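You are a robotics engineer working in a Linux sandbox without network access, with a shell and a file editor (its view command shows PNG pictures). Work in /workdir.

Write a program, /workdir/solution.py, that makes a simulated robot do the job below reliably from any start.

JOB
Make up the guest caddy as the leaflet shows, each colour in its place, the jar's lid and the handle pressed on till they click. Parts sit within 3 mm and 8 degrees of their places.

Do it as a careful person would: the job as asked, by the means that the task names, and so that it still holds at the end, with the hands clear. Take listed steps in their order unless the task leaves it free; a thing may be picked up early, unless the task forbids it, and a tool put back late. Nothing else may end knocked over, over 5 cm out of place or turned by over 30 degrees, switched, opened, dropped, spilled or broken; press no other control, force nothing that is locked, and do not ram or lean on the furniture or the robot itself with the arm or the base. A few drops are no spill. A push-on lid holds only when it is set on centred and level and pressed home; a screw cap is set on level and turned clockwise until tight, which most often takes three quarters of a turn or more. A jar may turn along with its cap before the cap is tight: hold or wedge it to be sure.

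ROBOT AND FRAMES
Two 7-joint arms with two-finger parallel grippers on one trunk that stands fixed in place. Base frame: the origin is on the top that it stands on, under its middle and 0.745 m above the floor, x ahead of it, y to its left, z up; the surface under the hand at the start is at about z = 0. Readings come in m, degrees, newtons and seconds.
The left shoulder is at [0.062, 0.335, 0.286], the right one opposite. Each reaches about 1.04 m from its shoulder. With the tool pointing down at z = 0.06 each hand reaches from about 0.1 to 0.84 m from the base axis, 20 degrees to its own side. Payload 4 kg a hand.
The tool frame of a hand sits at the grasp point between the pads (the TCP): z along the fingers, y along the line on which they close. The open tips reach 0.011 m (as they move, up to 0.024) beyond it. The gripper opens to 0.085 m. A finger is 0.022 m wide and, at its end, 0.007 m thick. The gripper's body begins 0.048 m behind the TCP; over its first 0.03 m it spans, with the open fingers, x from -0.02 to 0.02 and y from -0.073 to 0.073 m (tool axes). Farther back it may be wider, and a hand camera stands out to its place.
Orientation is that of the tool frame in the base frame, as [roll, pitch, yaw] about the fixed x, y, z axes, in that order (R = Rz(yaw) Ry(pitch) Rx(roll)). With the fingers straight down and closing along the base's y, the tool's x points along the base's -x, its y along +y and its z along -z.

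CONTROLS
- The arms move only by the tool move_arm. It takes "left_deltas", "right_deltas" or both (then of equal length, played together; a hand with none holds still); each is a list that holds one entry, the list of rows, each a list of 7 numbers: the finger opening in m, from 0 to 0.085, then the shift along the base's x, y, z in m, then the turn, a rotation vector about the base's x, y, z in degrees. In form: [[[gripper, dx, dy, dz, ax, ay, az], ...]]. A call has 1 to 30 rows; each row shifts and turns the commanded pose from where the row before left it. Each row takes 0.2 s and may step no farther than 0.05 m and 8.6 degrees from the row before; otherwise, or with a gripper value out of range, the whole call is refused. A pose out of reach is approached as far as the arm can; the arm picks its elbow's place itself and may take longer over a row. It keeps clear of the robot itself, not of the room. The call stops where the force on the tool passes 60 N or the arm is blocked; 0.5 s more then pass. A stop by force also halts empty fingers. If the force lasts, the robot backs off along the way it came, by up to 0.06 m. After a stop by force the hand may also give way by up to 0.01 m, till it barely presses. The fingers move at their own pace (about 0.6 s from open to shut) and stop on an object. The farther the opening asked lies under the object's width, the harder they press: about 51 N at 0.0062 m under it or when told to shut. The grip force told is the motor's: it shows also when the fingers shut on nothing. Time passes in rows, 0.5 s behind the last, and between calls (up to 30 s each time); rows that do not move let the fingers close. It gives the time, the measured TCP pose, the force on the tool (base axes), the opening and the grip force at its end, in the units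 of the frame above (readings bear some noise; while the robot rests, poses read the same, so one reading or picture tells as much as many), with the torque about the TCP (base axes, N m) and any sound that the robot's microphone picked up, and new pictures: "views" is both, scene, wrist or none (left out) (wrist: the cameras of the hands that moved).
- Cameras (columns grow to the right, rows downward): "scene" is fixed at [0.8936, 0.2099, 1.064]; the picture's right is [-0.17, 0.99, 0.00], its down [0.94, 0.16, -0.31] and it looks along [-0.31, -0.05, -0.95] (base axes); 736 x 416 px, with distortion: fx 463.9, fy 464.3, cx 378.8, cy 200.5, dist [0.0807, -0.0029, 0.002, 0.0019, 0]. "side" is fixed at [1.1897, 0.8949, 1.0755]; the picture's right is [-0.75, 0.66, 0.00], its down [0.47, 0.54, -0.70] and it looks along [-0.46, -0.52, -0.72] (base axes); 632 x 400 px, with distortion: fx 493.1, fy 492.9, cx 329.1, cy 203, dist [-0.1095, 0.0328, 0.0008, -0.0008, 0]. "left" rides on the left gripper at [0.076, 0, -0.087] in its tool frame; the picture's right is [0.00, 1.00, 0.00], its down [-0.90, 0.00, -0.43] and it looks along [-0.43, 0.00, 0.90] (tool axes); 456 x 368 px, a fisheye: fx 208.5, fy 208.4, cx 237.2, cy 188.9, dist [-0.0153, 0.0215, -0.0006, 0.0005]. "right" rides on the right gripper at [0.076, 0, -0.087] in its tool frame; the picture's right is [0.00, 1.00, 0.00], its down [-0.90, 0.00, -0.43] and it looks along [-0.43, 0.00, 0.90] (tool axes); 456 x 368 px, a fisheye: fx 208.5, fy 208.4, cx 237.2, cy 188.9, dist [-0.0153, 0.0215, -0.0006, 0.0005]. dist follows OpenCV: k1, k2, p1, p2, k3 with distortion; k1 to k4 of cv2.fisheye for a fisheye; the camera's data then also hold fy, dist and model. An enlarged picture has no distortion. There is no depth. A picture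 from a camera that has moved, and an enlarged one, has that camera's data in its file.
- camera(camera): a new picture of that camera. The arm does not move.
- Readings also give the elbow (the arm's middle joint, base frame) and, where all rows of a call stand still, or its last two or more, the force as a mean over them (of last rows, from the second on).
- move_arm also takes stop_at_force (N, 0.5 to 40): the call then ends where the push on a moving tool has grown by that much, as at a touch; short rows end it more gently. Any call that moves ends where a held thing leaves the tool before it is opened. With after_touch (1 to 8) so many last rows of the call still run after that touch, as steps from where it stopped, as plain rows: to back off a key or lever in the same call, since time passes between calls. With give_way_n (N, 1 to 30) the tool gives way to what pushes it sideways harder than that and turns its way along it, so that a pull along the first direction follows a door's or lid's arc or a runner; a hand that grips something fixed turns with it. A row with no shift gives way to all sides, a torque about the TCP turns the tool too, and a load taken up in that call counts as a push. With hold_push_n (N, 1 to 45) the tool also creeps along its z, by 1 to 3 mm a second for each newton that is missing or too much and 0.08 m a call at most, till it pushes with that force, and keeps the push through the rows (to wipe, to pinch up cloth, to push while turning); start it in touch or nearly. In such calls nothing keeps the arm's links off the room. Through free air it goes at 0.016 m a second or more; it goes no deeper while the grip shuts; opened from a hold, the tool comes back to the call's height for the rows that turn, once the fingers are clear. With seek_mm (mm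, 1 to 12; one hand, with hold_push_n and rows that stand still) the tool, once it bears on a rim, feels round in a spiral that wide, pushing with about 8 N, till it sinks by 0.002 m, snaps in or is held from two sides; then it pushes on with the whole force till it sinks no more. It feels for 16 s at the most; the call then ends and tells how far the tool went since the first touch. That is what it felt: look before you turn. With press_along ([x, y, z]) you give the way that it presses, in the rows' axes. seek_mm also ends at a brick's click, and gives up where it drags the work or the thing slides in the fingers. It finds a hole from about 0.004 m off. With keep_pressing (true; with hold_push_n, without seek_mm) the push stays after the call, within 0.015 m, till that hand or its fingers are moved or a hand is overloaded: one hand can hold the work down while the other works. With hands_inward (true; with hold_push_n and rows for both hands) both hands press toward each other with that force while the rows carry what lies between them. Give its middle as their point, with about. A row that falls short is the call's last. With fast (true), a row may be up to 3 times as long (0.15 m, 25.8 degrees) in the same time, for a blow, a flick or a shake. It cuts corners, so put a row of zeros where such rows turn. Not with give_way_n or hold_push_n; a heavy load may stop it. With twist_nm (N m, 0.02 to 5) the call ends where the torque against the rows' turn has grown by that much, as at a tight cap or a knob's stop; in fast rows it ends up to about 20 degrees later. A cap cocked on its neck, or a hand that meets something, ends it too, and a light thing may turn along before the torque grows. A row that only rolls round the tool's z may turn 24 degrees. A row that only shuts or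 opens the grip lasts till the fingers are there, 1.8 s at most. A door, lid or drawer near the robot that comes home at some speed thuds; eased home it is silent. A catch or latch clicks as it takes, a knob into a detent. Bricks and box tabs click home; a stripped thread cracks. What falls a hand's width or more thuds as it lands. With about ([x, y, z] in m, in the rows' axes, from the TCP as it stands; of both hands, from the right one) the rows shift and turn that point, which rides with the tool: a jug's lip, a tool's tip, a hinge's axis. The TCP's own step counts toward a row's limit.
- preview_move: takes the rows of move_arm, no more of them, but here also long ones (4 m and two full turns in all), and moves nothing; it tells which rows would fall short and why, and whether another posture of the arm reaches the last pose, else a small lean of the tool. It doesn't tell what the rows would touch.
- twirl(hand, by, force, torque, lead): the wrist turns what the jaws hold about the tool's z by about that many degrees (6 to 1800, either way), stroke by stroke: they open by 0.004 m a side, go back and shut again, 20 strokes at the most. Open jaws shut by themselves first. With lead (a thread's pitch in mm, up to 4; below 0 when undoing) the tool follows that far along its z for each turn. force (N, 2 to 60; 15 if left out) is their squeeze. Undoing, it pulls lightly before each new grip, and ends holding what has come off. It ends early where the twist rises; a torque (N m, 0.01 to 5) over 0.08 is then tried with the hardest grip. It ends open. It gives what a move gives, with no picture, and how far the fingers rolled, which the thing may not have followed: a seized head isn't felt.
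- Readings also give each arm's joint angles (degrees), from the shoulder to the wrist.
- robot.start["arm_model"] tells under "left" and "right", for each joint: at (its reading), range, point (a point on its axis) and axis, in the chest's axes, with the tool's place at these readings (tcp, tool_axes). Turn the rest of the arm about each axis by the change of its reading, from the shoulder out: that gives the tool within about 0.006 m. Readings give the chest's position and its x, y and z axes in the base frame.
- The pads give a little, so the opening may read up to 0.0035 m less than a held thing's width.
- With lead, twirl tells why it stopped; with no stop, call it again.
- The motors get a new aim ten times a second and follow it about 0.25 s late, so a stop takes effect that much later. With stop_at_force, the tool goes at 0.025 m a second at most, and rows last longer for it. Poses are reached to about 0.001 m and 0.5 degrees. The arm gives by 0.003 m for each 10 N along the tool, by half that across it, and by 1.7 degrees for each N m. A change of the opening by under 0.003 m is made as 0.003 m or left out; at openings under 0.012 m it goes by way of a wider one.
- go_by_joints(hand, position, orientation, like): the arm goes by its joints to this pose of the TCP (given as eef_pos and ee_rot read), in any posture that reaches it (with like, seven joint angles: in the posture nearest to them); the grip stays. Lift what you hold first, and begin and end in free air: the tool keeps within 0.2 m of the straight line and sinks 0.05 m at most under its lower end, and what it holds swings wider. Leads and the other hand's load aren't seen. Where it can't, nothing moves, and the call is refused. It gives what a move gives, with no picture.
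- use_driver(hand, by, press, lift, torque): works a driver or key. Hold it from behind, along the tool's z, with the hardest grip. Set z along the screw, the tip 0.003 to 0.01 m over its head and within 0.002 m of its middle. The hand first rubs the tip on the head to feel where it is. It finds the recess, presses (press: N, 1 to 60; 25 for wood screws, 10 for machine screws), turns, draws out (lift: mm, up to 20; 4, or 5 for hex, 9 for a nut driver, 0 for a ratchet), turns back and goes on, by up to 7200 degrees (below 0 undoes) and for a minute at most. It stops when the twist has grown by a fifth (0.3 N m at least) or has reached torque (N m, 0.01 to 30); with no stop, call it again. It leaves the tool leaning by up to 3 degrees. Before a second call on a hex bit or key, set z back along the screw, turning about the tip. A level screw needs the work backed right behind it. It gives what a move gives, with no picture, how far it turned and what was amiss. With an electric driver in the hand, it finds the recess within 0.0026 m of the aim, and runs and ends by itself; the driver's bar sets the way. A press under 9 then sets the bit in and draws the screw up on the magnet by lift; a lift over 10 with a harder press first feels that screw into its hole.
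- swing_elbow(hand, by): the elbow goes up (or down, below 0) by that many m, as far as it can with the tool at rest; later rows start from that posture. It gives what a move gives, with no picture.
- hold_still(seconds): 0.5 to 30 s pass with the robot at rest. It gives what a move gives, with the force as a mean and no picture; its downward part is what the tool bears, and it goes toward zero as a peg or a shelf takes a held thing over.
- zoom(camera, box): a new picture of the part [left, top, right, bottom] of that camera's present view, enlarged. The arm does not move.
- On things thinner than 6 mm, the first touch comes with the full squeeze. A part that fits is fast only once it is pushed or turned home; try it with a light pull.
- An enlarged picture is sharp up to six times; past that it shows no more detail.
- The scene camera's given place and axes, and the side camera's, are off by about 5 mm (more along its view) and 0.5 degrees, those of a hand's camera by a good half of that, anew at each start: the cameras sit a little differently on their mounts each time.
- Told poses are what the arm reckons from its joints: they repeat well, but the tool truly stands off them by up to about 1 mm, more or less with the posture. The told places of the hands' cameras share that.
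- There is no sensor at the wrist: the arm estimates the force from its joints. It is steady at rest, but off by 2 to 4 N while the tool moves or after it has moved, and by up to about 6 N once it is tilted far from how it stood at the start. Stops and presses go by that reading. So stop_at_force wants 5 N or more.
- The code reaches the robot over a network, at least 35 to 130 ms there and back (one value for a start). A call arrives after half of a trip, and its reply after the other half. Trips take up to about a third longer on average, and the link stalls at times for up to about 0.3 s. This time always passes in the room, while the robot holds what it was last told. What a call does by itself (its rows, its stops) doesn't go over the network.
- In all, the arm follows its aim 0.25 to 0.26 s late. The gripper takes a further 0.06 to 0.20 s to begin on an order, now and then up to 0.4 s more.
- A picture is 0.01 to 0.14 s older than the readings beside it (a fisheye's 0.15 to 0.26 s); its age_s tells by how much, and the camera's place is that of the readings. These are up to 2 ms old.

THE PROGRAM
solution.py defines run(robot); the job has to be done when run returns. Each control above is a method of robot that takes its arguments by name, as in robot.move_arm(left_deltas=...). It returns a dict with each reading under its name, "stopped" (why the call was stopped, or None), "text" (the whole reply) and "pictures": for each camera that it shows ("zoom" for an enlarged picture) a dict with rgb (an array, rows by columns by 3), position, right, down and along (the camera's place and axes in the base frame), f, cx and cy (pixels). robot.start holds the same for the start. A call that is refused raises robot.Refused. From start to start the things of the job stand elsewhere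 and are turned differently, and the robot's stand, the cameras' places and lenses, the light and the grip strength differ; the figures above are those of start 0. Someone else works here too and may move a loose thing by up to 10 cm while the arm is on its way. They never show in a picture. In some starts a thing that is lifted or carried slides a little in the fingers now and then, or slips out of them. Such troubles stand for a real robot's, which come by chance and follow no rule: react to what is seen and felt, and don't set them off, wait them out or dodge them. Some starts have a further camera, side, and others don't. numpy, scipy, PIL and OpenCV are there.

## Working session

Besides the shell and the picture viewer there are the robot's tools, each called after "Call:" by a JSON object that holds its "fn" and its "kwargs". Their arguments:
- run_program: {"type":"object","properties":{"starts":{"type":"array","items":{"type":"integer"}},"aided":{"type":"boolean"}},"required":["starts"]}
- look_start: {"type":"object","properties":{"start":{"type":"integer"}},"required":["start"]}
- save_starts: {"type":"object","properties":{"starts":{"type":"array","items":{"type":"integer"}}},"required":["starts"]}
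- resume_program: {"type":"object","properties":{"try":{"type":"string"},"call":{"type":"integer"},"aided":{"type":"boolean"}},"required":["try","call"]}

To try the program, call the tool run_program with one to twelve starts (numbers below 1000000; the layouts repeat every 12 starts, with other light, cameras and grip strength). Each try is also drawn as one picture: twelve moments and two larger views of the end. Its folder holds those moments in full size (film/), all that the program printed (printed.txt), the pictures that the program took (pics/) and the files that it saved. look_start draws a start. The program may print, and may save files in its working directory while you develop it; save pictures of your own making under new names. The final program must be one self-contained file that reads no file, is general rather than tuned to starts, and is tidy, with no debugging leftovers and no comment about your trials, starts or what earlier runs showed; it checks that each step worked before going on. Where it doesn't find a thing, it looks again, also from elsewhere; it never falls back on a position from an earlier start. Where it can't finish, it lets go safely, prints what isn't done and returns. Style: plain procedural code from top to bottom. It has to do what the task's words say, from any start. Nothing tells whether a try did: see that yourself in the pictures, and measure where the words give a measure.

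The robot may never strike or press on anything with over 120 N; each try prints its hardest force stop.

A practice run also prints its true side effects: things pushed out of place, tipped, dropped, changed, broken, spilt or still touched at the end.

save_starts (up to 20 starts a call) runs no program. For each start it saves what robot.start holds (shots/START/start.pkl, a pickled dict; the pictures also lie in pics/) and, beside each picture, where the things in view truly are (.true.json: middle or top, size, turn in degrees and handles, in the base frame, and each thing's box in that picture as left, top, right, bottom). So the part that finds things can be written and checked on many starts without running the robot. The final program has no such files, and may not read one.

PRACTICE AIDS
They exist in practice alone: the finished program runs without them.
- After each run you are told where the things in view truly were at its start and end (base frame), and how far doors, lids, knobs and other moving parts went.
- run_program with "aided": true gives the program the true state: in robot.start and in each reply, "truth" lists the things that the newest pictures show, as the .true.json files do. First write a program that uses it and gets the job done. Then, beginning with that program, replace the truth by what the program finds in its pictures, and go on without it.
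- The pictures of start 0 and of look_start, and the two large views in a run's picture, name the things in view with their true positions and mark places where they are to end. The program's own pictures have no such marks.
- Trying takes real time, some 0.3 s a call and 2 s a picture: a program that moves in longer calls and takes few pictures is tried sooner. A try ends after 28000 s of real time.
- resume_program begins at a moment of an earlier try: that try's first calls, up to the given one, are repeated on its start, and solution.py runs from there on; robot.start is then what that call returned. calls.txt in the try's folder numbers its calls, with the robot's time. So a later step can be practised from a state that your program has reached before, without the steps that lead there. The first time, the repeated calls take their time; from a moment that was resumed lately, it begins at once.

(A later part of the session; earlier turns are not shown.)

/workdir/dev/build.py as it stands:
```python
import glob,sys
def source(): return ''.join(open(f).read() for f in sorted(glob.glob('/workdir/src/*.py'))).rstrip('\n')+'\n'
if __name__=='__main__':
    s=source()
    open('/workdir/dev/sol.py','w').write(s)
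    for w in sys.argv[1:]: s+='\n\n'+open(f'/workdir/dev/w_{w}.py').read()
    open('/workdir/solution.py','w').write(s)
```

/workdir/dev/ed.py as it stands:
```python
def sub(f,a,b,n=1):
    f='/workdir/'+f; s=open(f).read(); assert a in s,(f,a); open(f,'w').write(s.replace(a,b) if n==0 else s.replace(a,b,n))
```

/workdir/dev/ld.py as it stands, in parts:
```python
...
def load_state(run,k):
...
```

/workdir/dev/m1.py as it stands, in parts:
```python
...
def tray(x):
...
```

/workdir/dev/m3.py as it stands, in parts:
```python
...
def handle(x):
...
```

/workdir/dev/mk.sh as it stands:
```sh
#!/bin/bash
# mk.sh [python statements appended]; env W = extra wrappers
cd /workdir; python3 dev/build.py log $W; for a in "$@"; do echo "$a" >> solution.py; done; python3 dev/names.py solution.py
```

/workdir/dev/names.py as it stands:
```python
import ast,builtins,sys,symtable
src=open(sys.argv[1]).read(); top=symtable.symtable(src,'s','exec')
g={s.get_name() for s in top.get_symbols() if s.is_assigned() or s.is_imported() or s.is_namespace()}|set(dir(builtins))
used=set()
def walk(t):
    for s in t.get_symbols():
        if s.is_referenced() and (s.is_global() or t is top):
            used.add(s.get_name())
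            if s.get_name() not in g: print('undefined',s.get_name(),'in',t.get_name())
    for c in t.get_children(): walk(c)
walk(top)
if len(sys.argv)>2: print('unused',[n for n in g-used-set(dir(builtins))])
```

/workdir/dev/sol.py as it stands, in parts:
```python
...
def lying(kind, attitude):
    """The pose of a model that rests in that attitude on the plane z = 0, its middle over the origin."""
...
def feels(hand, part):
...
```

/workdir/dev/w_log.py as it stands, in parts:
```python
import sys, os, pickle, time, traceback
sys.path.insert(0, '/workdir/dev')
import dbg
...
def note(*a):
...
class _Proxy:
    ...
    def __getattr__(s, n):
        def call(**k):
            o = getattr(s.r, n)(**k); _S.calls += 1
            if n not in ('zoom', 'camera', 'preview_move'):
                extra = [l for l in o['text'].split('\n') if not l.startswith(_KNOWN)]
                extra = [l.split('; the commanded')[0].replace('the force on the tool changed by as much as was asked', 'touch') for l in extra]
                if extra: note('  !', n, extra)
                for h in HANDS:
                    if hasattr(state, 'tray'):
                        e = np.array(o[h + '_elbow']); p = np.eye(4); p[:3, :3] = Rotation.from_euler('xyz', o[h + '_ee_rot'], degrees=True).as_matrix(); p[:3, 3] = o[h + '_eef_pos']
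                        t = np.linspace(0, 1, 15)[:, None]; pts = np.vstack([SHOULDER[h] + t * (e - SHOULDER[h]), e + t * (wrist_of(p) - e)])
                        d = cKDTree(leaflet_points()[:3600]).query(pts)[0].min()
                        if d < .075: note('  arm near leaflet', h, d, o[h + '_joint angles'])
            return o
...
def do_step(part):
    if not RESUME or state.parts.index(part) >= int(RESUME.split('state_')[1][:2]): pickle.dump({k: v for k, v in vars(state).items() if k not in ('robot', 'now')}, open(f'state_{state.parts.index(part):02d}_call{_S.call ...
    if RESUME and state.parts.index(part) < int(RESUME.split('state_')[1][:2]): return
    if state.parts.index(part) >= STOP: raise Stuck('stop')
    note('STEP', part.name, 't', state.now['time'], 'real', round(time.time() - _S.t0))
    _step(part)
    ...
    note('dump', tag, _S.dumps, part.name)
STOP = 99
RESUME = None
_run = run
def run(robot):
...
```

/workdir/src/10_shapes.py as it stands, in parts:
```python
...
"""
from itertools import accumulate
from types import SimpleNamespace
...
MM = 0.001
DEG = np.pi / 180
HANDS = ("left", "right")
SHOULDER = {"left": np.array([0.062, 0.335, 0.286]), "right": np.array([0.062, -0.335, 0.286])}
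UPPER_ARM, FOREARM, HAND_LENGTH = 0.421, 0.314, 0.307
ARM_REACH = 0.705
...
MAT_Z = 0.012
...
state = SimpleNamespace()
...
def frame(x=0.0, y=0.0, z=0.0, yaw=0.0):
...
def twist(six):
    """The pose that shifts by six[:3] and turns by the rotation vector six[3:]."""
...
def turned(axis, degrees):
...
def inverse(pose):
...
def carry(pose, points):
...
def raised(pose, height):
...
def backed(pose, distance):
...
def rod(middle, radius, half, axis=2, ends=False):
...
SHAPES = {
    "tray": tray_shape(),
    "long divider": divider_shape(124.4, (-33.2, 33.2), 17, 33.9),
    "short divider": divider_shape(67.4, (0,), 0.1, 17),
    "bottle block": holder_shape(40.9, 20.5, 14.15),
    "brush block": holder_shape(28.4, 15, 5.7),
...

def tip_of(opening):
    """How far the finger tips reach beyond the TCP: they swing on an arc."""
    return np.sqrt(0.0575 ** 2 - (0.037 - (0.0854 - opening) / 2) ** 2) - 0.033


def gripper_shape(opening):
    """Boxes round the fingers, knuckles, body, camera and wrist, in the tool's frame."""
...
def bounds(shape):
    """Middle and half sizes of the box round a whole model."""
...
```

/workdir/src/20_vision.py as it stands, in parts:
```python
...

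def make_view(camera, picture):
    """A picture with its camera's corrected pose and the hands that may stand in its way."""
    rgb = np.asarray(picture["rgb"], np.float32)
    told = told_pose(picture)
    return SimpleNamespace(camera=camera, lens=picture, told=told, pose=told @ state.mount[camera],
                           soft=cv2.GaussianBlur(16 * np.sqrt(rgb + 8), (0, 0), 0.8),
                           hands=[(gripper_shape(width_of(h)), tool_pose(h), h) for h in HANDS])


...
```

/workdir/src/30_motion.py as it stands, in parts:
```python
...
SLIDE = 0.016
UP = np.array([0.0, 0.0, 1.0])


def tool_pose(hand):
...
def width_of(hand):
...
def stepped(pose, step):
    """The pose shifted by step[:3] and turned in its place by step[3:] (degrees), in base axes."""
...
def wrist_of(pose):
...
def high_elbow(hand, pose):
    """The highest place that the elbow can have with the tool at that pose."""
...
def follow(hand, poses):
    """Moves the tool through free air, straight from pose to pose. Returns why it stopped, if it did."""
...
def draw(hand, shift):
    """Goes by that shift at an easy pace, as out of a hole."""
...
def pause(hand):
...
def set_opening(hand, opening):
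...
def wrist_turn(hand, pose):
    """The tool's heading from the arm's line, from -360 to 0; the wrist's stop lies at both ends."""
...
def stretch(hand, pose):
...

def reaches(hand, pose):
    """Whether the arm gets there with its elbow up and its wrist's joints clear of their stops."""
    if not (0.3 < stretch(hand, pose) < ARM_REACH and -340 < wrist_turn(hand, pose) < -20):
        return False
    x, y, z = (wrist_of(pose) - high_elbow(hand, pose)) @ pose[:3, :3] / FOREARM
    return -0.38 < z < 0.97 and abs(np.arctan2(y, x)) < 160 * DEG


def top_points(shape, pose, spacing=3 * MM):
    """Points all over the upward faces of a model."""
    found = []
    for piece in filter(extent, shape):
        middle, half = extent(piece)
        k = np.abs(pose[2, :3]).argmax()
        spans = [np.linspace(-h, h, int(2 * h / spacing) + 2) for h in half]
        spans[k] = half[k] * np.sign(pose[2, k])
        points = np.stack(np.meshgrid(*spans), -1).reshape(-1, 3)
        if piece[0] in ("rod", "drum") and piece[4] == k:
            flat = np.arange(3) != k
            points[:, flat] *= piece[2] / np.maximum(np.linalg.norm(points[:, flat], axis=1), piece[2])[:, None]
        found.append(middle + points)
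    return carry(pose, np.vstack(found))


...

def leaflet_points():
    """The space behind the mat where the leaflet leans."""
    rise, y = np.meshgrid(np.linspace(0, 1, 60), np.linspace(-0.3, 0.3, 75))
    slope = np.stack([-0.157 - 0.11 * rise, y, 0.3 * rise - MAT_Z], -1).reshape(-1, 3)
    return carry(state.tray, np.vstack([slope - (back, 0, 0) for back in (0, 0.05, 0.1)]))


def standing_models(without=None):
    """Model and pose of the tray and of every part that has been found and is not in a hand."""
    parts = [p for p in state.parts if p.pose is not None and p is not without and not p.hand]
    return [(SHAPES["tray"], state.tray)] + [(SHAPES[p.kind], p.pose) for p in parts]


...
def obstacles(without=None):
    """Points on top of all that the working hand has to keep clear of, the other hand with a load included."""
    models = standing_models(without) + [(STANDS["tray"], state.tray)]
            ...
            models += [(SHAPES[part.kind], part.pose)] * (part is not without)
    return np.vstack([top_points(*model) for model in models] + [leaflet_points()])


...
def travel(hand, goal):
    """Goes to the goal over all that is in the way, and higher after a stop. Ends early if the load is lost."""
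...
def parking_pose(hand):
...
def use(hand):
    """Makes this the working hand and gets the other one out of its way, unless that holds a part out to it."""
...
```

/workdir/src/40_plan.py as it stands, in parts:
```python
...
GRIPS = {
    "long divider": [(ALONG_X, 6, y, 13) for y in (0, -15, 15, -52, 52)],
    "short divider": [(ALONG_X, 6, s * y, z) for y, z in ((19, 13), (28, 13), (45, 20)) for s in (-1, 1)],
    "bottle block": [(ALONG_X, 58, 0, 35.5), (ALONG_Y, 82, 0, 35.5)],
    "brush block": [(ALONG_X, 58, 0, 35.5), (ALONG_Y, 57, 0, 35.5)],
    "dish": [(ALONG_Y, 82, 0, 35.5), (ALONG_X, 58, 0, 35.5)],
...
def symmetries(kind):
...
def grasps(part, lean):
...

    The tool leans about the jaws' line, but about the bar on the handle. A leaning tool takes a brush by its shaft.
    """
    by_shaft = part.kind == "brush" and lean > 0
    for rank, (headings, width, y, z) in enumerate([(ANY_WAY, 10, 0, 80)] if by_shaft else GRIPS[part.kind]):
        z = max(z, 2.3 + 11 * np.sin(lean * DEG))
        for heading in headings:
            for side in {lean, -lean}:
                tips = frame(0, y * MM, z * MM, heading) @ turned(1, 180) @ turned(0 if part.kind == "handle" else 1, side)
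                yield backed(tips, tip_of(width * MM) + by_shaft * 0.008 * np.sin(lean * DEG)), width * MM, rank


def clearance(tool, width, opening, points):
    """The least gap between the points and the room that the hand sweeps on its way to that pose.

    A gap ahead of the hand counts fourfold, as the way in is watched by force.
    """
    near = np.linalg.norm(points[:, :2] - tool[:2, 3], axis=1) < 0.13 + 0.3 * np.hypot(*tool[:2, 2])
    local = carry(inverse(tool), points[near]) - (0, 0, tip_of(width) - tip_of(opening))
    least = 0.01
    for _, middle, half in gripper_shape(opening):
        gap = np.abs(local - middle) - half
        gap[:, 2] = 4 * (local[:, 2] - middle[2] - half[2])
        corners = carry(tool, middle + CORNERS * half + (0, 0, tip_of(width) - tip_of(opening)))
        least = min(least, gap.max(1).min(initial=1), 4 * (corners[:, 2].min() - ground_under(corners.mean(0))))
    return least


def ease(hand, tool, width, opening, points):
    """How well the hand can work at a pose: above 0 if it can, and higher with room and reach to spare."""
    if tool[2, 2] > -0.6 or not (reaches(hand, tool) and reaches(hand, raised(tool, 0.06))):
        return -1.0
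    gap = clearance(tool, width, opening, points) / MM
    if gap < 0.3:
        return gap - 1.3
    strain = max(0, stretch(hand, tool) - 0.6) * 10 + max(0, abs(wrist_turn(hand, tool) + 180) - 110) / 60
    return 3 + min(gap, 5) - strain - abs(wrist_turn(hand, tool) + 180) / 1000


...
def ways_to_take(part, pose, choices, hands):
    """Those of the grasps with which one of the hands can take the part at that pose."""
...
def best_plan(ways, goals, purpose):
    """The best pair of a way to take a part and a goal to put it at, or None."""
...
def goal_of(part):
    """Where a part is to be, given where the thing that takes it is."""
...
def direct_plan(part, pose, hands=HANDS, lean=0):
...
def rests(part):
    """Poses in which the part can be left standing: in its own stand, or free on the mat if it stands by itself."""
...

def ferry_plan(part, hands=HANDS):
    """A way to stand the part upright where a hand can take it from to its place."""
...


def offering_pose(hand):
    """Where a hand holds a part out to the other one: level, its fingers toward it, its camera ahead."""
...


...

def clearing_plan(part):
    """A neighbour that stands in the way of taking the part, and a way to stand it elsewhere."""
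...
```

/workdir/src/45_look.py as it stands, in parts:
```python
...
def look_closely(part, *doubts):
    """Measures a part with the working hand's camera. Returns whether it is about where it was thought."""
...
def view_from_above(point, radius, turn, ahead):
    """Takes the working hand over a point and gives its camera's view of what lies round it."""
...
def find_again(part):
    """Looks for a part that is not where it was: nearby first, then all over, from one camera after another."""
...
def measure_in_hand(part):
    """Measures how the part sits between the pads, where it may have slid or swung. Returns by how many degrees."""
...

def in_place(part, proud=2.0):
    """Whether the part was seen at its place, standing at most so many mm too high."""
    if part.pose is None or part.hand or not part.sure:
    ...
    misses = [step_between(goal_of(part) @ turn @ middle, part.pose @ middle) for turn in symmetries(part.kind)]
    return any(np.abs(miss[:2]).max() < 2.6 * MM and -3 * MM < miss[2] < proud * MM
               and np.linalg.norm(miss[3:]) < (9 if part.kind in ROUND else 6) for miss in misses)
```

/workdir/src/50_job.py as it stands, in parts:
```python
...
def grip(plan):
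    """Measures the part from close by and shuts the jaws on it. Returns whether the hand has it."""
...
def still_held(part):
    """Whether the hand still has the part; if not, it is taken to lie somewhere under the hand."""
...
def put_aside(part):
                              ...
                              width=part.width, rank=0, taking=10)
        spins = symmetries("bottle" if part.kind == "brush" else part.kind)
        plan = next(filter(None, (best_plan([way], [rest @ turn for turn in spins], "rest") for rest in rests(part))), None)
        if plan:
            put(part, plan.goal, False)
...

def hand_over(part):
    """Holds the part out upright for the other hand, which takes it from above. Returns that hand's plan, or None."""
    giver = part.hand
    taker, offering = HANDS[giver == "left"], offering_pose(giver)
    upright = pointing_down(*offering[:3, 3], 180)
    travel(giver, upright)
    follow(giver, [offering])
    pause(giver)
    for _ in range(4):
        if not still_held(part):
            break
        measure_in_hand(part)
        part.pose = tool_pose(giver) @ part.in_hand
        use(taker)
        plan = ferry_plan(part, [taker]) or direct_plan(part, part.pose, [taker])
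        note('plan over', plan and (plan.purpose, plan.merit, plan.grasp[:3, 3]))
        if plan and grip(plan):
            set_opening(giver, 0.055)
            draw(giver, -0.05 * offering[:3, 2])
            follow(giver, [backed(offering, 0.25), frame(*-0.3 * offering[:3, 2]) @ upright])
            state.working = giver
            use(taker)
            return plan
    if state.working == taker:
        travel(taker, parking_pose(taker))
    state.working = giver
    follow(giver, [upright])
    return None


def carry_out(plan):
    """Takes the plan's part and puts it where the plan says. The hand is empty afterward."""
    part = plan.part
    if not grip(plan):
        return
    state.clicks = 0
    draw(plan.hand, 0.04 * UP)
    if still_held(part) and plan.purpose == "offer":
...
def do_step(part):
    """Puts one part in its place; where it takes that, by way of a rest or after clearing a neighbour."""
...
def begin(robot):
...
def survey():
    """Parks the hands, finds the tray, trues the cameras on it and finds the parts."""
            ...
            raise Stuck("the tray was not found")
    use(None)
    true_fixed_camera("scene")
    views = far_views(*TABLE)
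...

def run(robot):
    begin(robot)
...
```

```bash
cd /workdir/dev && cat > e1.py <<'E'
from ed import sub
import re
def cut(f,a,b,new):
    f='/workdir/'+f; s=open(f).read(); i=s.index(a); j=s.index(b,i); open(f,'w').write(s[:i]+new+s[j:])
# arms hide things
sub('src/20_vision.py','''def make_view(camera, picture):''','''def arm_models(hand):
    """Model and pose of an arm's two long links."""
    joints = SHOULDER[hand], np.array(state.now[hand + "_elbow"]), wrist_of(tool_pose(hand))
    for start, end in zip(joints, joints[1:]):
        pose = twist(np.r_[(start + end) / 2, Rotation.align_vectors([end - start], [UP])[0].as_rotvec()])
        yield [rod((0, 0, 0), 55, np.linalg.norm(end - start) / MM / 2 + 50)], pose


def make_view(camera, picture):''')
sub('src/20_vision.py','''    return SimpleNamespace(camera=camera, lens=picture, told=told, pose=told @ state.mount[camera],
                           soft=cv2.GaussianBlur(16 * np.sqrt(rgb + 8), (0, 0), 0.8),
                           hands=[(gripper_shape(width_of(h)), tool_pose(h), h) for h in HANDS])''',
'''    hands = [(gripper_shape(width_of(hand)), tool_pose(hand), hand) for hand in HANDS]
    hands += [(*link, None) for hand in HANDS if hand != camera for link in arm_models(hand)]
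    return SimpleNamespace(camera=camera, lens=picture, told=told, pose=told @ state.mount[camera], hands=hands,
                           soft=cv2.GaussianBlur(16 * np.sqrt(rgb + 8), (0, 0), 0.8))''')
sub('src/30_motion.py','''UP = np.array([0.0, 0.0, 1.0])
''','')
sub('src/10_shapes.py','''HANDS = ("left", "right")
''','''UP = np.array([0.0, 0.0, 1.0])
HANDS = ("left", "right")
''')
# reach
cut('src/30_motion.py','def reaches(','def top_points','''def reaches(hand, pose):
    """Whether the arm gets there with its elbow up and its wrist's joints clear of their stops."""
    if not 0.3 < stretch(hand, pose) < ARM_REACH:
        return False
    x, y, z = (wrist_of(pose) - high_elbow(hand, pose)) @ pose[:3, :3] / FOREARM
    return -0.38 < z < 0.97 and abs(np.arctan2(y, x)) < 160 * DEG


def leaflet_gap(hand, pose):
    """How near the middle line of the arm comes to the leaflet."""
    joints = carry(inverse(state.tray), [SHOULDER[hand], high_elbow(hand, pose), wrist_of(pose)])
    return LEAFLET.query(np.linspace(joints[:2], joints[1:], 15))[0].min()


''')
cut('src/30_motion.py','def leaflet_points','def standing_models','')
sub('src/30_motion.py','''    return np.vstack([top_points(*model) for model in models] + [leaflet_points()])''',
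'''    leaflet = [carry(state.tray, LEAFLET.data - (back, 0, 0)) for back in (0, 0.05, 0.1)]
    return np.vstack([top_points(*model) for model in models] + leaflet)''')
sub('src/10_shapes.py','''def tip_of(opening):''','''# Points on the slope behind the mat that the leaflet stays behind, in the tray's frame.
LEAFLET = cKDTree([(-0.157 - 0.11 * rise, y, 0.3 * rise - MAT_Z)
                   for rise in np.linspace(0, 1, 60) for y in np.linspace(-0.3, 0.3, 75)])


def tip_of(opening):''')
sub('dev/w_log.py','d = cKDTree(leaflet_points()[:3600]).query(pts)[0].min()','d = LEAFLET.query(carry(inverse(state.tray), pts))[0].min()')
sub('dev/w_log.py','if d < .075:','if d < .06:')
sub('src/40_plan.py','''    if tool[2, 2] > -0.6 or not (reaches(hand, tool) and reaches(hand, raised(tool, 0.06))):
        return -1.0
    gap = clearance(tool, width, opening, points) / MM
    if gap < 0.3:
        return gap - 1.3
    strain = max(0, stretch(hand, tool) - 0.6) * 10 + max(0, abs(wrist_turn(hand, tool) + 180) - 110) / 60
    return 3 + min(gap, 5) - strain - abs(wrist_turn(hand, tool) + 180) / 1000
''','''    wound = abs(wrist_turn(hand, tool) + 180)
    if tool[2, 2] > -0.6 or wound > 160 or not (reaches(hand, tool) and reaches(hand, raised(tool, 0.06))):
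        return -1.0
    gap = min(clearance(tool, width, opening, points) / MM, (leaflet_gap(hand, tool) - 0.055) / MM / 4)
    if gap < 0.3:
        return -1.0
    return 3 + min(gap, 5) - max(0, stretch(hand, tool) - 0.6) * 10 - max(0, wound - 110) / 60 - wound / 1000
''')
cut('src/40_plan.py','''    The tool leans about the jaws' line''','def clearance','''    The tool leans about the jaws' line, but about the bar on the handle.
    """
    for rank, (headings, width, y, z) in enumerate(GRIPS[part.kind]):
        z = max(z, 2.3 + 11 * np.sin(lean * DEG))
        for heading in headings:
            for side in {lean, -lean}:
                tips = frame(0, y * MM, z * MM, heading) @ turned(1, 180) @ turned(0 if part.kind == "handle" else 1, side)
                yield backed(tips, tip_of(width * MM)), width * MM, rank


def side_grasps(part):
    """Like grasps, but from the side, for a slim part that lies: across a brush's shaft or on a divider's edges."""
    if part.kind == "brush":
        upward = np.degrees(np.arctan2(part.pose[2, 1], part.pose[2, 0]))
        spots = [(frame(0, 0, z * MM, upward + spin), rank + abs(spin) / 30) for rank, z in enumerate((45, 25, 62))
                 for spin in (0, -15, 15, -30, 30)]
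        width, rolls, depths = 0.01, (0, 180), (0.009, 0.0037)
    else:
        end = bounds(SHAPES[part.kind])[1][1]
        spots = [(frame(yaw=yaw) @ frame(0, s * share * end, 0.017), rank) for rank, share in enumerate((0.8, 0.67, 0.55))
                 for s in (-1, 1) for yaw in (0, 180)]
        width, rolls, depths = 0.034, (90, 270), (0.009, 0.0018)
    for (spot_, rank), roll, depth in product(spots, rolls, depths):
        for lean in (0, -25, 25) if part.kind == "brush" else (0,):
            tips = spot_ @ turned(1, lean - 90) @ frame(yaw=roll)
            yield backed(tips, tip_of(width) - depth), width, rank / 2 + abs(lean) / 25 + (depth < 0.009) / 2


''')
sub('src/10_shapes.py','from itertools import accumulate','from itertools import accumulate, product')
cut('src/40_plan.py','def offering_pose','def clearing_plan','''def offering_way(hand, grasp):
    """The poses by which a hand turns from pointing down till it holds a part upright out to the other, or None."""
    side = np.sign(SHOULDER[hand][1])
    for heading in (-90 * side, -70 * side, -110 * side):
        tool = frame(yaw=heading - np.degrees(np.arctan2(grasp[1, 2], grasp[0, 2]))) @ grasp
        tool[:3, 3] = 0.46, -0.03 * side, 0.37
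        down = Rotation.align_vectors([-UP], [tool[:3, 2]])[0].as_rotvec(degrees=True)
        poses = [stepped(tool, np.r_[0, 0, 0, down * share]) for share in np.linspace(1, 0, 10)]
        if all(reaches(hand, pose) for pose in poses):
            return poses
    return None


def offer_plan(part):
    """A way to take a slim part that lies, so that the other hand can then take it from its top."""
    if part.kind != "brush" and "divider" not in part.kind:
        return None
    ways = ways_to_take(part, part.pose, list(side_grasps(part)), HANDS)
    for way in sorted(ways, key=lambda way: way.rank - way.taking + 3 * (way.hand == placing_hand(part))):
        if offering_way(way.hand, way.grasp):
            return SimpleNamespace(**vars(way), merit=way.taking, purpose="offer")
    return None


def placing_hand(part):
    return min(HANDS, key=lambda hand: np.linalg.norm(goal_of(part)[:3, 3] - SHOULDER[hand]))


def own_plan(part, hands=HANDS):
    """The next move with the part itself toward its place, the simplest first."""
    plan = direct_plan(part, part.pose, hands)
    for lean in (15, 30, 45) if part.kind in ("brush", "handle") else ():
        plan = plan or direct_plan(part, part.pose, hands, lean)
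    return plan or ferry_plan(part, hands) or (None if part.hand else offer_plan(part))


''')
sub('src/40_plan.py','''            spins = symmetries("bottle" if part.kind == "brush" else part.kind)
            plan = best_plan(ways[:40], [rest @ turn for turn in spins], "rest")
''','''            plan = rest_plan(ways[:40], rest)
''')
sub('src/40_plan.py','''def ferry_plan(''','''def rest_plan(ways, rest):
    kind = "bottle" if ways[0].part.kind == "brush" else ways[0].part.kind
    return best_plan(ways, [rest @ turn for turn in symmetries(kind)], "rest")


def ferry_plan(''')
sub('src/50_job.py','''        spins = symmetries("bottle" if part.kind == "brush" else part.kind)
        plan = next(filter(None, (best_plan([way], [rest @ turn for turn in spins], "rest") for rest in rests(part))), None)
''','''        plan = next(filter(None, (rest_plan([way], rest) for rest in rests(part))), None)
''')
cut('src/50_job.py','def hand_over','def carry_out','''def hand_over(part):
    """Holds the part out upright for the other hand, which takes it from above. Returns that hand's plan, or None."""
    giver = part.hand
    taker = HANDS[giver == "left"]
    pause(giver)
    measure_in_hand(part)
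    way = offering_way(giver, inverse(part.in_hand))
    if not way:
        return None
    travel(giver, way[0])
    follow(giver, way[1:])
    pause(giver)
    for _ in range(4):
        if not still_held(part):
            break
        measure_in_hand(part)
        part.pose = tool_pose(giver) @ part.in_hand
        use(taker)
        plan = ferry_plan(part, [taker]) if "divider" in part.kind else None
        plan = plan or own_plan(part, [taker])
        note('plan over', plan and (plan.purpose, plan.merit, plan.grasp[:3, 3]))
        if plan and grip(plan):
            set_opening(giver, width_of(giver) + 0.02)
            draw(giver, -0.05 * way[-1][:3, 2])
            back = frame(y=0.3 * np.sign(SHOULDER[giver][1]))
            follow(giver, [back @ pose for pose in way[::-1]])
            state.working = giver
            use(taker)
            return plan
    if state.working == taker:
        travel(taker, parking_pose(taker))
    state.working = giver
    follow(giver, way[::-1])
    return None


''')
cut('src/50_job.py','def run(robot)','    use(None)\n','''def look_over():
    """Looks again at the parts that a knock could have shifted in their places, and marks those to be done again."""
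    for part in state.parts:
        if part.done and part.kind in ("brush", "soap", "carton"):
            if not look_closely(part, (2, 2, 2, 2, 2, 3), (6, 6, 6, 8, 8, 20)):
                find_again(part)
            part.done = in_place(part, 3, 3.2)
            note('over', part.name, part.done)


def run(robot):
    begin(robot)
    try:
        survey()
        for part in state.parts[:-1]:
            do_step(part)
        use(placing_hand(state.parts[-1]))
        view_from_above(state.tray[:3, 3], 0.15, -180, 0.03)
        look_over()
        for part in state.parts:
            if not part.done:
                do_step(part)
    except (Stuck, robot.Refused) as trouble:
        print("Stopped:", trouble)
        print("Not done:", ", ".join(part.name for part in state.parts if not part.done))
''')
sub('src/45_look.py','''def in_place(part, proud=2.0):
    """Whether the part was seen at its place, standing at most so many mm too high."""''','''def in_place(part, proud=2.0, aside=2.6):
    """Whether the part was seen at its place, standing at most so many mm too high and to the side."""''')
sub('src/45_look.py','< 2.6 * MM and','< aside * MM and')
E
python3 e1.py; ./mk.sh; tail -32 ../src/50_job.py
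```

```text
    for part in state.parts:
        if part.kind in STANDS and part.pose is not None and tilt_of(part.pose) < 10:
            part.stand = frame(*part.pose[:2, 3], MAT_Z, yaw_of(part.pose))
    state.least_height = MAT_Z + 0.02


def look_over():
    """Looks again at the parts that a knock could have shifted in their places, and marks those to be done again."""
    for part in state.parts:
        if part.done and part.kind in ("brush", "soap", "carton"):
            if not look_closely(part, (2, 2, 2, 2, 2, 3), (6, 6, 6, 8, 8, 20)):
                find_again(part)
            part.done = in_place(part, 3, 3.2)
            note('over', part.name, part.done)


def run(robot):
    begin(robot)
    try:
        survey()
        for part in state.parts[:-1]:
            do_step(part)
        use(placing_hand(state.parts[-1]))
        view_from_above(state.tray[:3, 3], 0.15, -180, 0.03)
        look_over()
        for part in state.parts:
            if not part.done:
                do_step(part)
    except (Stuck, robot.Refused) as trouble:
        print("Stopped:", trouble)
        print("Not done:", ", ".join(part.name for part in state.parts if not part.done))
    use(None)
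```

```bash
cd /workdir/dev && cat > w_drop.py <<'E'
DROPS = {}
_put = put
def put(part, goal, final):
    d = DROPS.pop(part.name, None)
    if not d: return _put(part, goal, final)
    hand = part.hand
    pose = state.tray @ frame(d[0] * MM, d[1] * MM, d[2] * MM, d[3]) @ turned(1, d[4])
    tools = [pose @ t @ inverse(part.in_hand) for t in symmetries('bottle' if part.kind == 'brush' else part.kind)]
    tool = min([t for t in tools if reaches(hand, t)], key=lambda t: abs(wrist_turn(hand, t) + 180))
    travel(hand, tool); note('DROP', part.name)
    if part.hand and feels(hand, part): set_opening(hand, part.width + .03); pause(hand)
    still_held(part)
E
cat > res.sh <<'E'
#!/bin/bash
# res.sh RUN K [statements]
f=$(ls /workdir/runs/$1/state_$(printf %02d $2)_* | head -1); echo $f; shift; shift; W="drop" /workdir/dev/mk.sh "RESUME='$f'" "$@"
E
chmod +x res.sh
cat > t4.py <<'E'
from ld import *
cv2.setNumThreads(1)
P=load_state('021_start12',11); state.working='left'
for name in ('teal toothbrush','left short divider','long divider'):
  p=P[name]; p.done=False
  for x,y in ((0,-.25),(0,.22),(0.1,-.1)):
    out=[]
    for yaw in range(0,360,60):
        if name=='teal toothbrush': p.pose=state.tray@frame(x,y,0,yaw)@lying(p.kind,turned(0,90)@frame(yaw=yaw*1.7)); p.pose[2,3]=.017
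        else: p.pose=state.tray@frame(x,y,0,yaw)@lying(p.kind,turned(1,90))
        t0=time.time(); a=offer_plan(p); out.append(a and f'{a.hand[0]}{a.merit:.0f}')
    print(name,x,y,out,round(time.time()-t0,1))
E
python3 t4.py;  ./res.sh 021_start12 11
```

```text
teal toothbrush 0 -0.25 ['r10', 'r10', 'r10', 'r10', 'r10', 'r10'] 1.7
teal toothbrush 0 0.22 [None, None, None, None, None, None] 1.3
teal toothbrush 0.1 -0.1 [None, None, None, None, None, 'l5'] 1.4
left short divider 0 -0.25 ['r10', 'r10', 'r10', 'r10', 'r10', 'l10'] 0.2
left short divider 0 0.22 [None, None, None, None, None, None] 0.1
left short divider 0.1 -0.1 ['l7', None, 'l9', 'l7', 'l9', 'l9'] 0.2
long divider 0 -0.25 ['r10', 'r10', 'r10', 'r10', 'r10', 'l10'] 0.2
long divider 0 0.22 ['l9', 'l8', None, 'l9', 'l8', 'l10'] 0.1
long divider 0.1 -0.1 ['r9', None, 'l8', 'r9', 'l8', 'l9'] 0.2
/workdir/runs/021_start12/state_11_call469.pkl
```

Call:
{"fn": "resume_program", "kwargs": {"try": "021_start12", "call": 469}}

```text
start 12: the program ran to its end; ended at 1184 s after 236 calls; force stops 0; side effects: none; picture: runs/022_start12/film.png
truly, at the start (base frame, m): long divider middle [0.668, 0.21, 0.029], turned 90.0 degrees; short divider middle [0.605, -0.045, 0.029], turned 90.0 degrees; short divider middle [0.605, 0.465, 0.029], turned 90.0 degrees; bottle block middle [0.437, 0.005, 0.034], turned 90.0 degrees; bottle block middle [0.437, 0.415, 0.034], turned 90.0 degrees; toothbrush block middle [0.437, -0.095, 0.034], turned 90.0 degrees; soap dish middle [0.667, -0.11, 0.034], turned 174.0 degrees; lavender soap middle [0.665, -0.03, 0.023], turned 90.0 degrees; travel shampoo bottle middle [0.562, -0.194, 0.054], turned 146.0 degrees; travel conditioner bottle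 middle [0.688, 0.553, 0.054], turned 137.0 degrees; travel body wash bottle middle [0.644, -0.179, 0.054], turned -74.0 degrees; travel lotion bottle middle [0.492, -0.188, 0.054], turned -65.0 degrees; travel toothbrush middle [0.428, 0.554, 0.076], turned 90.0 degrees; travel toothbrush middle [0.478, 0.602, 0.076], turned 90.0 degrees; bath cap carton middle [0.437, 0.502, 0.047], turned 90.0 degrees; nail kit carton middle [0.522, 0.406, 0.047], turned 90.0 degrees
truly, at the end (base frame, m): long divider middle [0.545, 0.211, 0.035], turned 90.0 degrees; short divider middle [0.544, 0.177, 0.035], turned -180.0 degrees; short divider middle [0.545, 0.243, 0.035], turned -180.0 degrees; bottle block middle [0.512, 0.132, 0.04], turned 89.0 degrees; bottle block middle [0.512, 0.287, 0.04], turned 90.0 degrees; toothbrush block middle [0.51, 0.211, 0.04], turned 90.0 degrees; soap dish middle [0.652, -0.099, 0.04], turned 172.0 degrees; lavender soap middle [0.578, 0.131, 0.029], turned 88.0 degrees; travel shampoo bottle middle [0.562, -0.194, 0.054], turned 146.0 degrees; travel conditioner bottle middle [0.513, 0.153, 0.06], turned 139.0 degrees; travel body wash bottle middle [0.631, -0.151, 0.051], turned -105.0 degrees; travel lotion bottle middle [0.513, 0.307, 0.06], turned -65.0 degrees; travel toothbrush middle [0.513, 0.195, 0.082], turned 90.0 degrees; travel toothbrush middle [0.512, 0.226, 0.082], turned 89.0 degrees; bath cap carton middle [0.437, 0.502, 0.047], turned 90.0 degrees; nail kit carton middle [0.522, 0.406, 0.047], turned 90.0 degrees
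Stopped: there is no way to take the soap
Not done: soap, jar's lid, orange carton, white carton, handle
```

```bash
cd /workdir && N=40 python3 dev/sm.py 022
```

```text
022_start12 placed 3 max [1.6 0.7 1. ] snaps [] END real 976 Stopped: there is no way to take the soap
Not done: soap, jar's lid, orange carton, white carton, handle
  <teal toothbrus> [479] fit 3 grip brush 0.71 [-2.11 -1.43 0.58 0.22 0.14 0.17]
  <teal toothbrus> [479] plan teal toothbrush place left 0.0092 0.0222 15.7822
  <red toothbrush> [519] fit 9 grip brush 0.64 [0.49 -1.79 0.87 0.06 0.24 -0.51]
  <red toothbrush> [519] plan red toothbrush place left 0.0092 0.0222 15.7735
  <soap> [627] fit 27 measure_host dish 0.36 [-1.17 -0.12 -0.7 0.01 -0. -0.16]
  <soap> [637] fit 28 let_go soap 0.22 [0.29 0.42 0.36 0.07 0.01 0.03]
  <soap> [637] fit 29 let_go soap 0.66 [6.02 -3.27 0.2 -0.54 -0.09 -0.23]
  <soap> [637] plan soap place left 0.062 0.075 14.796
  <soap> [645] fit 31 grip soap 0.75 [-7.34 9.8 0.89 0.08 -0.07 0.43]
  <soap> [645] plan soap place left 0.04 0.053 15.723
  <soap> [653] fit 32 grip soap 0.64 [2.16 1.49 1.53 0.19 -0.01 -0.26]
  <soap> [653] fit 33 grip soap 0.7 [-7.58 0.79 2.37 0.68 -0.26 -1.03]
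  <soap> [678] dump round 1 soap
  <soap> [702] dump round 2 soap
  <soap> [702] find_again soap 0.6921 [-199.33 83.46 22.78 68.58 59.33 68.52]
```

```bash
cd /workdir && sed -n '255,275p' runs/021_start12/calls.txt | cut -c1-150; echo; sed -n '255,275p' runs/022_start12/calls.txt | cut -c1-150; wc -l runs/02[012]_start12/calls.txt; sed -n '76,86p' runs/021_start12/calls.txt | cut -c1-120;  sed -n '76,86p' runs/020_start12/calls.txt | cut -c1-120
```

```text
255 435.3 s move_arm
256 438.7 s move_arm
257 443.3 s move_arm
258 446.9 s move_arm
259 448.7 s move_arm
260 448.9 s zoom
261 449.0 s zoom
262 449.2 s zoom
263 449.3 s camera
264 450.5 s zoom
265 451.5 s move_arm
266 453.1 s move_arm
267 454.8 s move_arm
268 456.4 s move_arm
269 458.4 s move_arm
270 460.2 s move_arm
271 462.2 s move_arm
272 465.1 s move_arm
273 466.1 s move_arm
274 466.2 s zoom
275 468.2 s move_arm

255 435.3 s move_arm
256 438.7 s move_arm
257 443.3 s move_arm
258 446.9 s move_arm
259 448.7 s move_arm
260 448.9 s zoom
261 449.0 s zoom
262 449.2 s zoom
263 449.3 s camera
264 450.5 s zoom
265 451.5 s move_arm
266 453.1 s move_arm
267 454.8 s move_arm
268 456.4 s move_arm
269 458.4 s move_arm
270 460.2 s move_arm
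271 462.2 s move_arm
272 463.7 s move_arm
273 464.7 s move_arm
274 464.8 s zoom
275 466.9 s move_arm
   99 runs/020_start12/calls.txt
  671 runs/021_start12/calls.txt
  705 runs/022_start12/calls.txt
 1475 total
76 151.0 s zoom
77 152.6 s zoom
78 153.3 s zoom
79 155.2 s zoom
80 156.8 s zoom
81 161.2 s move_arm
82 164.9 s move_arm
83 168.5 s move_arm
84 169.6 s move_arm
85 169.7 s zoom
86 169.8 s zoom
76 151.0 s zoom
77 152.6 s zoom
78 153.3 s zoom
79 155.2 s zoom
80 156.8 s zoom
81 161.2 s move_arm
82 164.9 s move_arm
83 168.5 s move_arm
84 169.6 s move_arm
85 169.7 s zoom
86 169.8 s zoom
```

```bash
cd /workdir/dev && python3 - <<'E'
from ed import sub
sub('dev/w_log.py',"    if state.parts.index(part) >= STOP:","    if ONLY and state.parts.index(part) not in ONLY: return\n    if state.parts.index(part) >= STOP:")
sub('dev/w_log.py',"STOP = 99\n","STOP = 99\nONLY = None\n")
E
./res.sh 020_start12 0 "ONLY=[1,2,5,11,12]; STOP=13" "DROPS={'left short divider':(-10,-250,25,20,50),'right short divider':(75,230,30,10,50),'teal toothbrush':(0,-230,15,30,25),'red toothbrush':(60,180,15,90,25)}"
```

```text
/workdir/runs/020_start12/state_00_call80.pkl
```

Call:
{"fn": "resume_program", "kwargs": {"try": "020_start12", "call": 80}}

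```text
start 12: the program crashed; ended at 186 s after 17 calls; force stops 0; side effects: guest cross is still touched; picture: runs/023_start12/film.png
truly, at the start (base frame, m): long divider middle [0.668, 0.21, 0.029], turned 90.0 degrees; short divider middle [0.605, -0.045, 0.029], turned 90.0 degrees; short divider middle [0.605, 0.465, 0.029], turned 90.0 degrees; bottle block middle [0.437, 0.005, 0.034], turned 90.0 degrees; bottle block middle [0.437, 0.415, 0.034], turned 90.0 degrees; toothbrush block middle [0.437, -0.095, 0.034], turned 90.0 degrees; soap dish middle [0.667, -0.11, 0.034], turned 174.0 degrees; lavender soap middle [0.665, -0.03, 0.023], turned 90.0 degrees; travel shampoo bottle middle [0.562, -0.194, 0.054], turned 146.0 degrees; travel conditioner bottle middle [0.688, 0.553, 0.054], turned 137.0 degrees; travel body wash bottle middle [0.644, -0.179, 0.054], turned -74.0 degrees; travel lotion bottle middle [0.492, -0.188, 0.054], turned -65.0 degrees; travel toothbrush middle [0.428, 0.554, 0.076], turned 90.0 degrees; travel toothbrush middle [0.478, 0.602, 0.076], turned 90.0 degrees; bath cap carton middle [0.437, 0.502, 0.047], turned 90.0 degrees; nail kit carton middle [0.522, 0.406, 0.047], turned 90.0 degrees
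truly, at the end (base frame, m): long divider middle [0.668, 0.21, 0.029], turned 90.0 degrees; short divider middle [0.604, -0.045, 0.069], turned 90.0 degrees; short divider middle [0.605, 0.465, 0.029], turned 90.0 degrees; bottle block middle [0.437, 0.005, 0.034], turned 90.0 degrees; bottle block middle [0.437, 0.415, 0.034], turned 90.0 degrees; toothbrush block middle [0.437, -0.095, 0.034], turned 90.0 degrees; soap dish middle [0.667, -0.11, 0.034], turned 174.0 degrees; lavender soap middle [0.665, -0.03, 0.023], turned 90.0 degrees; travel shampoo bottle middle [0.562, -0.194, 0.054], turned 146.0 degrees; travel conditioner bottle middle [0.688, 0.553, 0.054], turned 137.0 degrees; travel body wash bottle middle [0.644, -0.179, 0.054], turned -74.0 degrees; travel lotion bottle middle [0.492, -0.188, 0.054], turned -65.0 degrees; travel toothbrush middle [0.428, 0.554, 0.076], turned 90.0 degrees; travel toothbrush middle [0.478, 0.602, 0.076], turned 90.0 degrees; bath cap carton middle [0.437, 0.502, 0.047], turned 90.0 degrees; nail kit carton middle [0.522, 0.406, 0.047], turned 90.0 degrees
Traceback (most recent call last):
  File "solution.py", line 1854, in run
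    try: _run(p)
         ~~~~^^^
  File "solution.py", line 1767, in run
    do_step(part)
    ~~~~~~~^^^^^^
  File "solution.py", line 1830, in do_step
    _step(part)
    ~~~~~^^^^^^
  File "solution.py", line 1669, in do_step
    carry_out(plan)
    ~~~~~~~~~^^^^^^
  File "solution.py", line 1609, in carry_out
    put(part, plan.goal, plan.purpose == "place")
    ~~~^^^^^^^^^^^^^^^^^^^^^^^^^^^^^^^^^^^^^^^^^^
  File "solution.py", line 1868, in put
    tool = min([t for t in tools if reaches(hand, t)], key=lambda t: abs(wrist_turn(hand, t) + 180))
ValueError: min() iterable argument is empty
```

```bash
cd /workdir && N=50 python3 dev/sm.py 023
```

```text
023_start12 placed 0 max [0. 0. 0.] snaps [] END real 34 Traceback (most recent call last):
  File "<frozen runpy>", line 203, in _run_module_as_main
  File "<frozen runpy>", line 88, in _run_code
    
  <left short div> [97] Traceback (most recent call last):
  <left short div>  File "solution.py", line 1854, in run
  <left short div>  try: _run(p)
  <left short div>  ~~~~^^^
  <left short div>  File "solution.py", line 1767, in run
  <left short div>  do_step(part)
  <left short div>  ~~~~~~~^^^^^^
  <left short div>  File "solution.py", line 1830, in do_step
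  <left short div>  _step(part)
  <left short div>  ~~~~~^^^^^^
  <left short div>  File "solution.py", line 1669, in do_step
  <left short div>  carry_out(plan)
  <left short div>  ~~~~~~~~~^^^^^^
  <left short div>  File "solution.py", line 1609, in carry_out
  <left short div>  ~~~^^^^^^^^^^^^^^^^^^^^^^^^^^^^^^^^^^^^^^^^^^
  <left short div>  File "solution.py", line 1868, in put
  <left short div>  tool = min([t for t in tools if reaches(hand, t)], key=lambda t: abs(wrist_turn(hand, t) + 180))
  <left short div> ValueError: min() iterable argument is empty
```

```bash
cd /workdir/dev && python3 - <<'E'
from ed import sub
sub('dev/w_drop.py',"""    pose = state.tray @ frame(d[0] * MM, d[1] * MM, d[2] * MM, d[3]) @ turned(1, d[4])
    tools = [pose @ t @ inverse(part.in_hand) for t in symmetries('bottle' if part.kind == 'brush' else part.kind)]
    tool = min([t for t in tools if reaches(hand, t)], key=lambda t: abs(wrist_turn(hand, t) + 180))
""","""    poses = [state.tray @ frame(d[0] * MM, d[1] * MM, d[2] * MM, d[3]) @ turned(1, s * d[4]) for s in (1, -1)]
    tools = [pose @ t @ inverse(part.in_hand) for pose in poses for t in symmetries('bottle' if part.kind == 'brush' else part.kind)]
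    tool = min(tools, key=lambda t: abs(wrist_turn(hand, t) + 180) + 1000 * (not reaches(hand, t)) + 1000 * stretch(hand, t))
""")
E
./res.sh 020_start12 0 "ONLY=[1,2,5,11,12]; STOP=13" "DROPS={'left short divider':(10,-215,25,70,50),'right short divider':(75,230,30,10,50),'teal toothbrush':(0,-230,15,70,25),'red toothbrush':(60,180,15,90,25)}"
```

```text
/workdir/runs/020_start12/state_00_call80.pkl
```

Call:
{"fn": "resume_program", "kwargs": {"try": "020_start12", "call": 80}}

```text
start 12: the program ran to its end; ended at 1034 s after 485 calls; force stops 0; side effects: none; picture: runs/024_start12/film.png
truly, at the start (base frame, m): long divider middle [0.668, 0.21, 0.029], turned 90.0 degrees; short divider middle [0.605, -0.045, 0.029], turned 90.0 degrees; short divider middle [0.605, 0.465, 0.029], turned 90.0 degrees; bottle block middle [0.437, 0.005, 0.034], turned 90.0 degrees; bottle block middle [0.437, 0.415, 0.034], turned 90.0 degrees; toothbrush block middle [0.437, -0.095, 0.034], turned 90.0 degrees; soap dish middle [0.667, -0.11, 0.034], turned 174.0 degrees; lavender soap middle [0.665, -0.03, 0.023], turned 90.0 degrees; travel shampoo bottle middle [0.562, -0.194, 0.054], turned 146.0 degrees; travel conditioner bottle middle [0.688, 0.553, 0.054], turned 137.0 degrees; travel body wash bottle middle [0.644, -0.179, 0.054], turned -74.0 degrees; travel lotion bottle middle [0.492, -0.188, 0.054], turned -65.0 degrees; travel toothbrush middle [0.428, 0.554, 0.076], turned 90.0 degrees; travel toothbrush middle [0.478, 0.602, 0.076], turned 90.0 degrees; bath cap carton middle [0.437, 0.502, 0.047], turned 90.0 degrees; nail kit carton middle [0.522, 0.406, 0.047], turned 90.0 degrees
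truly, at the end (base frame, m): long divider middle [0.668, 0.21, 0.029], turned 90.0 degrees; short divider middle [0.545, 0.177, 0.035], turned -180.0 degrees; short divider middle [0.544, 0.242, 0.035], turned -180.0 degrees; bottle block middle [0.437, 0.005, 0.034], turned 90.0 degrees; bottle block middle [0.43, 0.415, 0.034], turned 89.0 degrees; toothbrush block middle [0.511, 0.21, 0.04], turned 89.0 degrees; soap dish middle [0.667, -0.11, 0.034], turned 174.0 degrees; lavender soap middle [0.665, -0.03, 0.023], turned 90.0 degrees; travel shampoo bottle middle [0.562, -0.194, 0.054], turned 146.0 degrees; travel conditioner bottle middle [0.688, 0.553, 0.054], turned 138.0 degrees; travel body wash bottle middle [0.644, -0.179, 0.054], turned -74.0 degrees; travel lotion bottle middle [0.492, -0.188, 0.054], turned -65.0 degrees; travel toothbrush middle [0.513, 0.195, 0.082], turned 88.0 degrees; travel toothbrush middle [0.63, 0.349, 0.017], turned 23.0 degrees; bath cap carton middle [0.437, 0.502, 0.047], turned 90.0 degrees; nail kit carton middle [0.486, 0.4, 0.047], turned 89.0 degrees
Stopped: there is no way to take the red toothbrush
Not done: long divider, left bottle block, right bottle block, soap dish, green bottle, yellow bottle, blue bottle, pink bottle, red toothbrush, jar, soap, jar's lid, orange carton, white carton, handle
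```

```bash
cd /workdir && N=50 python3 dev/sm.py 024
```

```text
024_start12 placed 4 max [1.3 0.5 1.6] snaps [] END real 1148 Stopped: there is no way to take the red toothbrush
Not done: long divider, left bottle block, right bottle block, soap dish, green bottle, yellow bottle, blue bottle, pink bottle, red toothbrush, jar
  <left short div> [100] DROP left short divider
  <left short div> [102] LOST left short divider [9.4 -217.83 29.2 -30.19 42.99 65.21]
  <left short div> [121] dump round 1 left short divider
  <left short div> [121] find_again left short divider 0.9385 [4.26 -219.49 10.01 -57.74 73.39 50.48]
  <left short div> [121] plan left short divider offer right 0.034 0.047 9.773
  <left short div> [144] plan over ('rest', np.float64(14.769407814952196), array([-0. , 0.02, 0.04]))
  <right short di> [215] DROP right short divider
  <right short di> [217] LOST right short divider [84.63 231. 60.5 4.55 -48.52 8.5 ]
  <right short di> [236] dump round 2 right short divider
  <right short di> [236] find_again right short divider 0.9912 [82.69 226.06 2.27 -120.18 -13.07 -121.37]
  <right short di> [236] plan right short divider offer left 0.034 0.047 8.187
  <right short di> [249] doubted white carton 0.5077 [-26.01 -14.22 2.48 -0.18 -0.3 34.78]
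  <right short di> [268] plan over ('rest', np.float64(14.895696656137194), array([0. , -0.01, 0.04]))
  <right short di> [313] doubted white carton 1.0113 [-35.99 -5.56 0.33 -0. 0.15 -0.9 ]
  <right short di> [314] plan right short divider place left 0.006 0.019 14.9944
  <teal toothbrus> [382] plan teal toothbrush place left 0.0092 0.0222 15.7754
  <teal toothbrus> [402] DROP teal toothbrush
  <teal toothbrus> [404] LOST teal toothbrush [0.57 -229.28 14.98 -24.72 4.5 -19.86]
  <teal toothbrus> [427] dump round 3 teal toothbrush
  <teal toothbrus> [427] find_again teal toothbrush 0.818 [10.93 -233.77 3.85 -91.49 -84.16 -123.18]
  <teal toothbrus> [427] plan teal toothbrush offer right 0.01 0.023 6.558
  <teal toothbrus> [454] plan over None
  <teal toothbrus> [455] plan over None
  <teal toothbrus> [456] plan over None
  <teal toothbrus> [457] plan over None
  <teal toothbrus> [467] fit 47 let_go brush 0.49 [0.6 -0.49 -0.01 0. -0.01 0.11]
  <teal toothbrus> [467] fit 48 let_go brush 0.65 [1.55 -0.32 -0.08 -0.05 0.61 -12.47]
  <teal toothbrus> [467] fit 49 let_go brush 0.63 [0.68 -0.56 -0.91 0.1 -0.06 -1.24]
  <teal toothbrus> [467] fit 50 let_go brush 0.78 [0.15 0.19 0.03 -0.2 0.18 6.61]
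  <teal toothbrus> [467] plan teal toothbrush offer right 0.01 0.023 9.9362
  <teal toothbrus> [483] fit 53 measure_in_hand brush 0.81 [-0.01 0.02 4.83 -0.08 -1.26 0.1 ]
  <teal toothbrus> [489] plan over ('place', np.float64(15.310111667269963), array([-0.01, 0. , 0.13]))
  <red toothbrush> [523] fit 60 grip brush 0.62 [0.4 -1.17 0.72 0.32 0.25 -1.26]
  <red toothbrush> [523] fit 62 grip brush 0.64 [-0.55 -1.39 1.22 0.12 0.56 -0.42]
  <red toothbrush> [523] plan red toothbrush place left 0.0092 0.0222 15.7714
  <red toothbrush> [539] DROP red toothbrush
  <red toothbrush> [541] LOST red toothbrush [58.87 179.51 14.31 24.31 3.45 -14.52]
  <red toothbrush> [563] dump round 4 red toothbrush
  <red toothbrush> [563] find_again red toothbrush 0.9299 [63.21 198.88 1.91 -17.38 112.35 -112.02]
```

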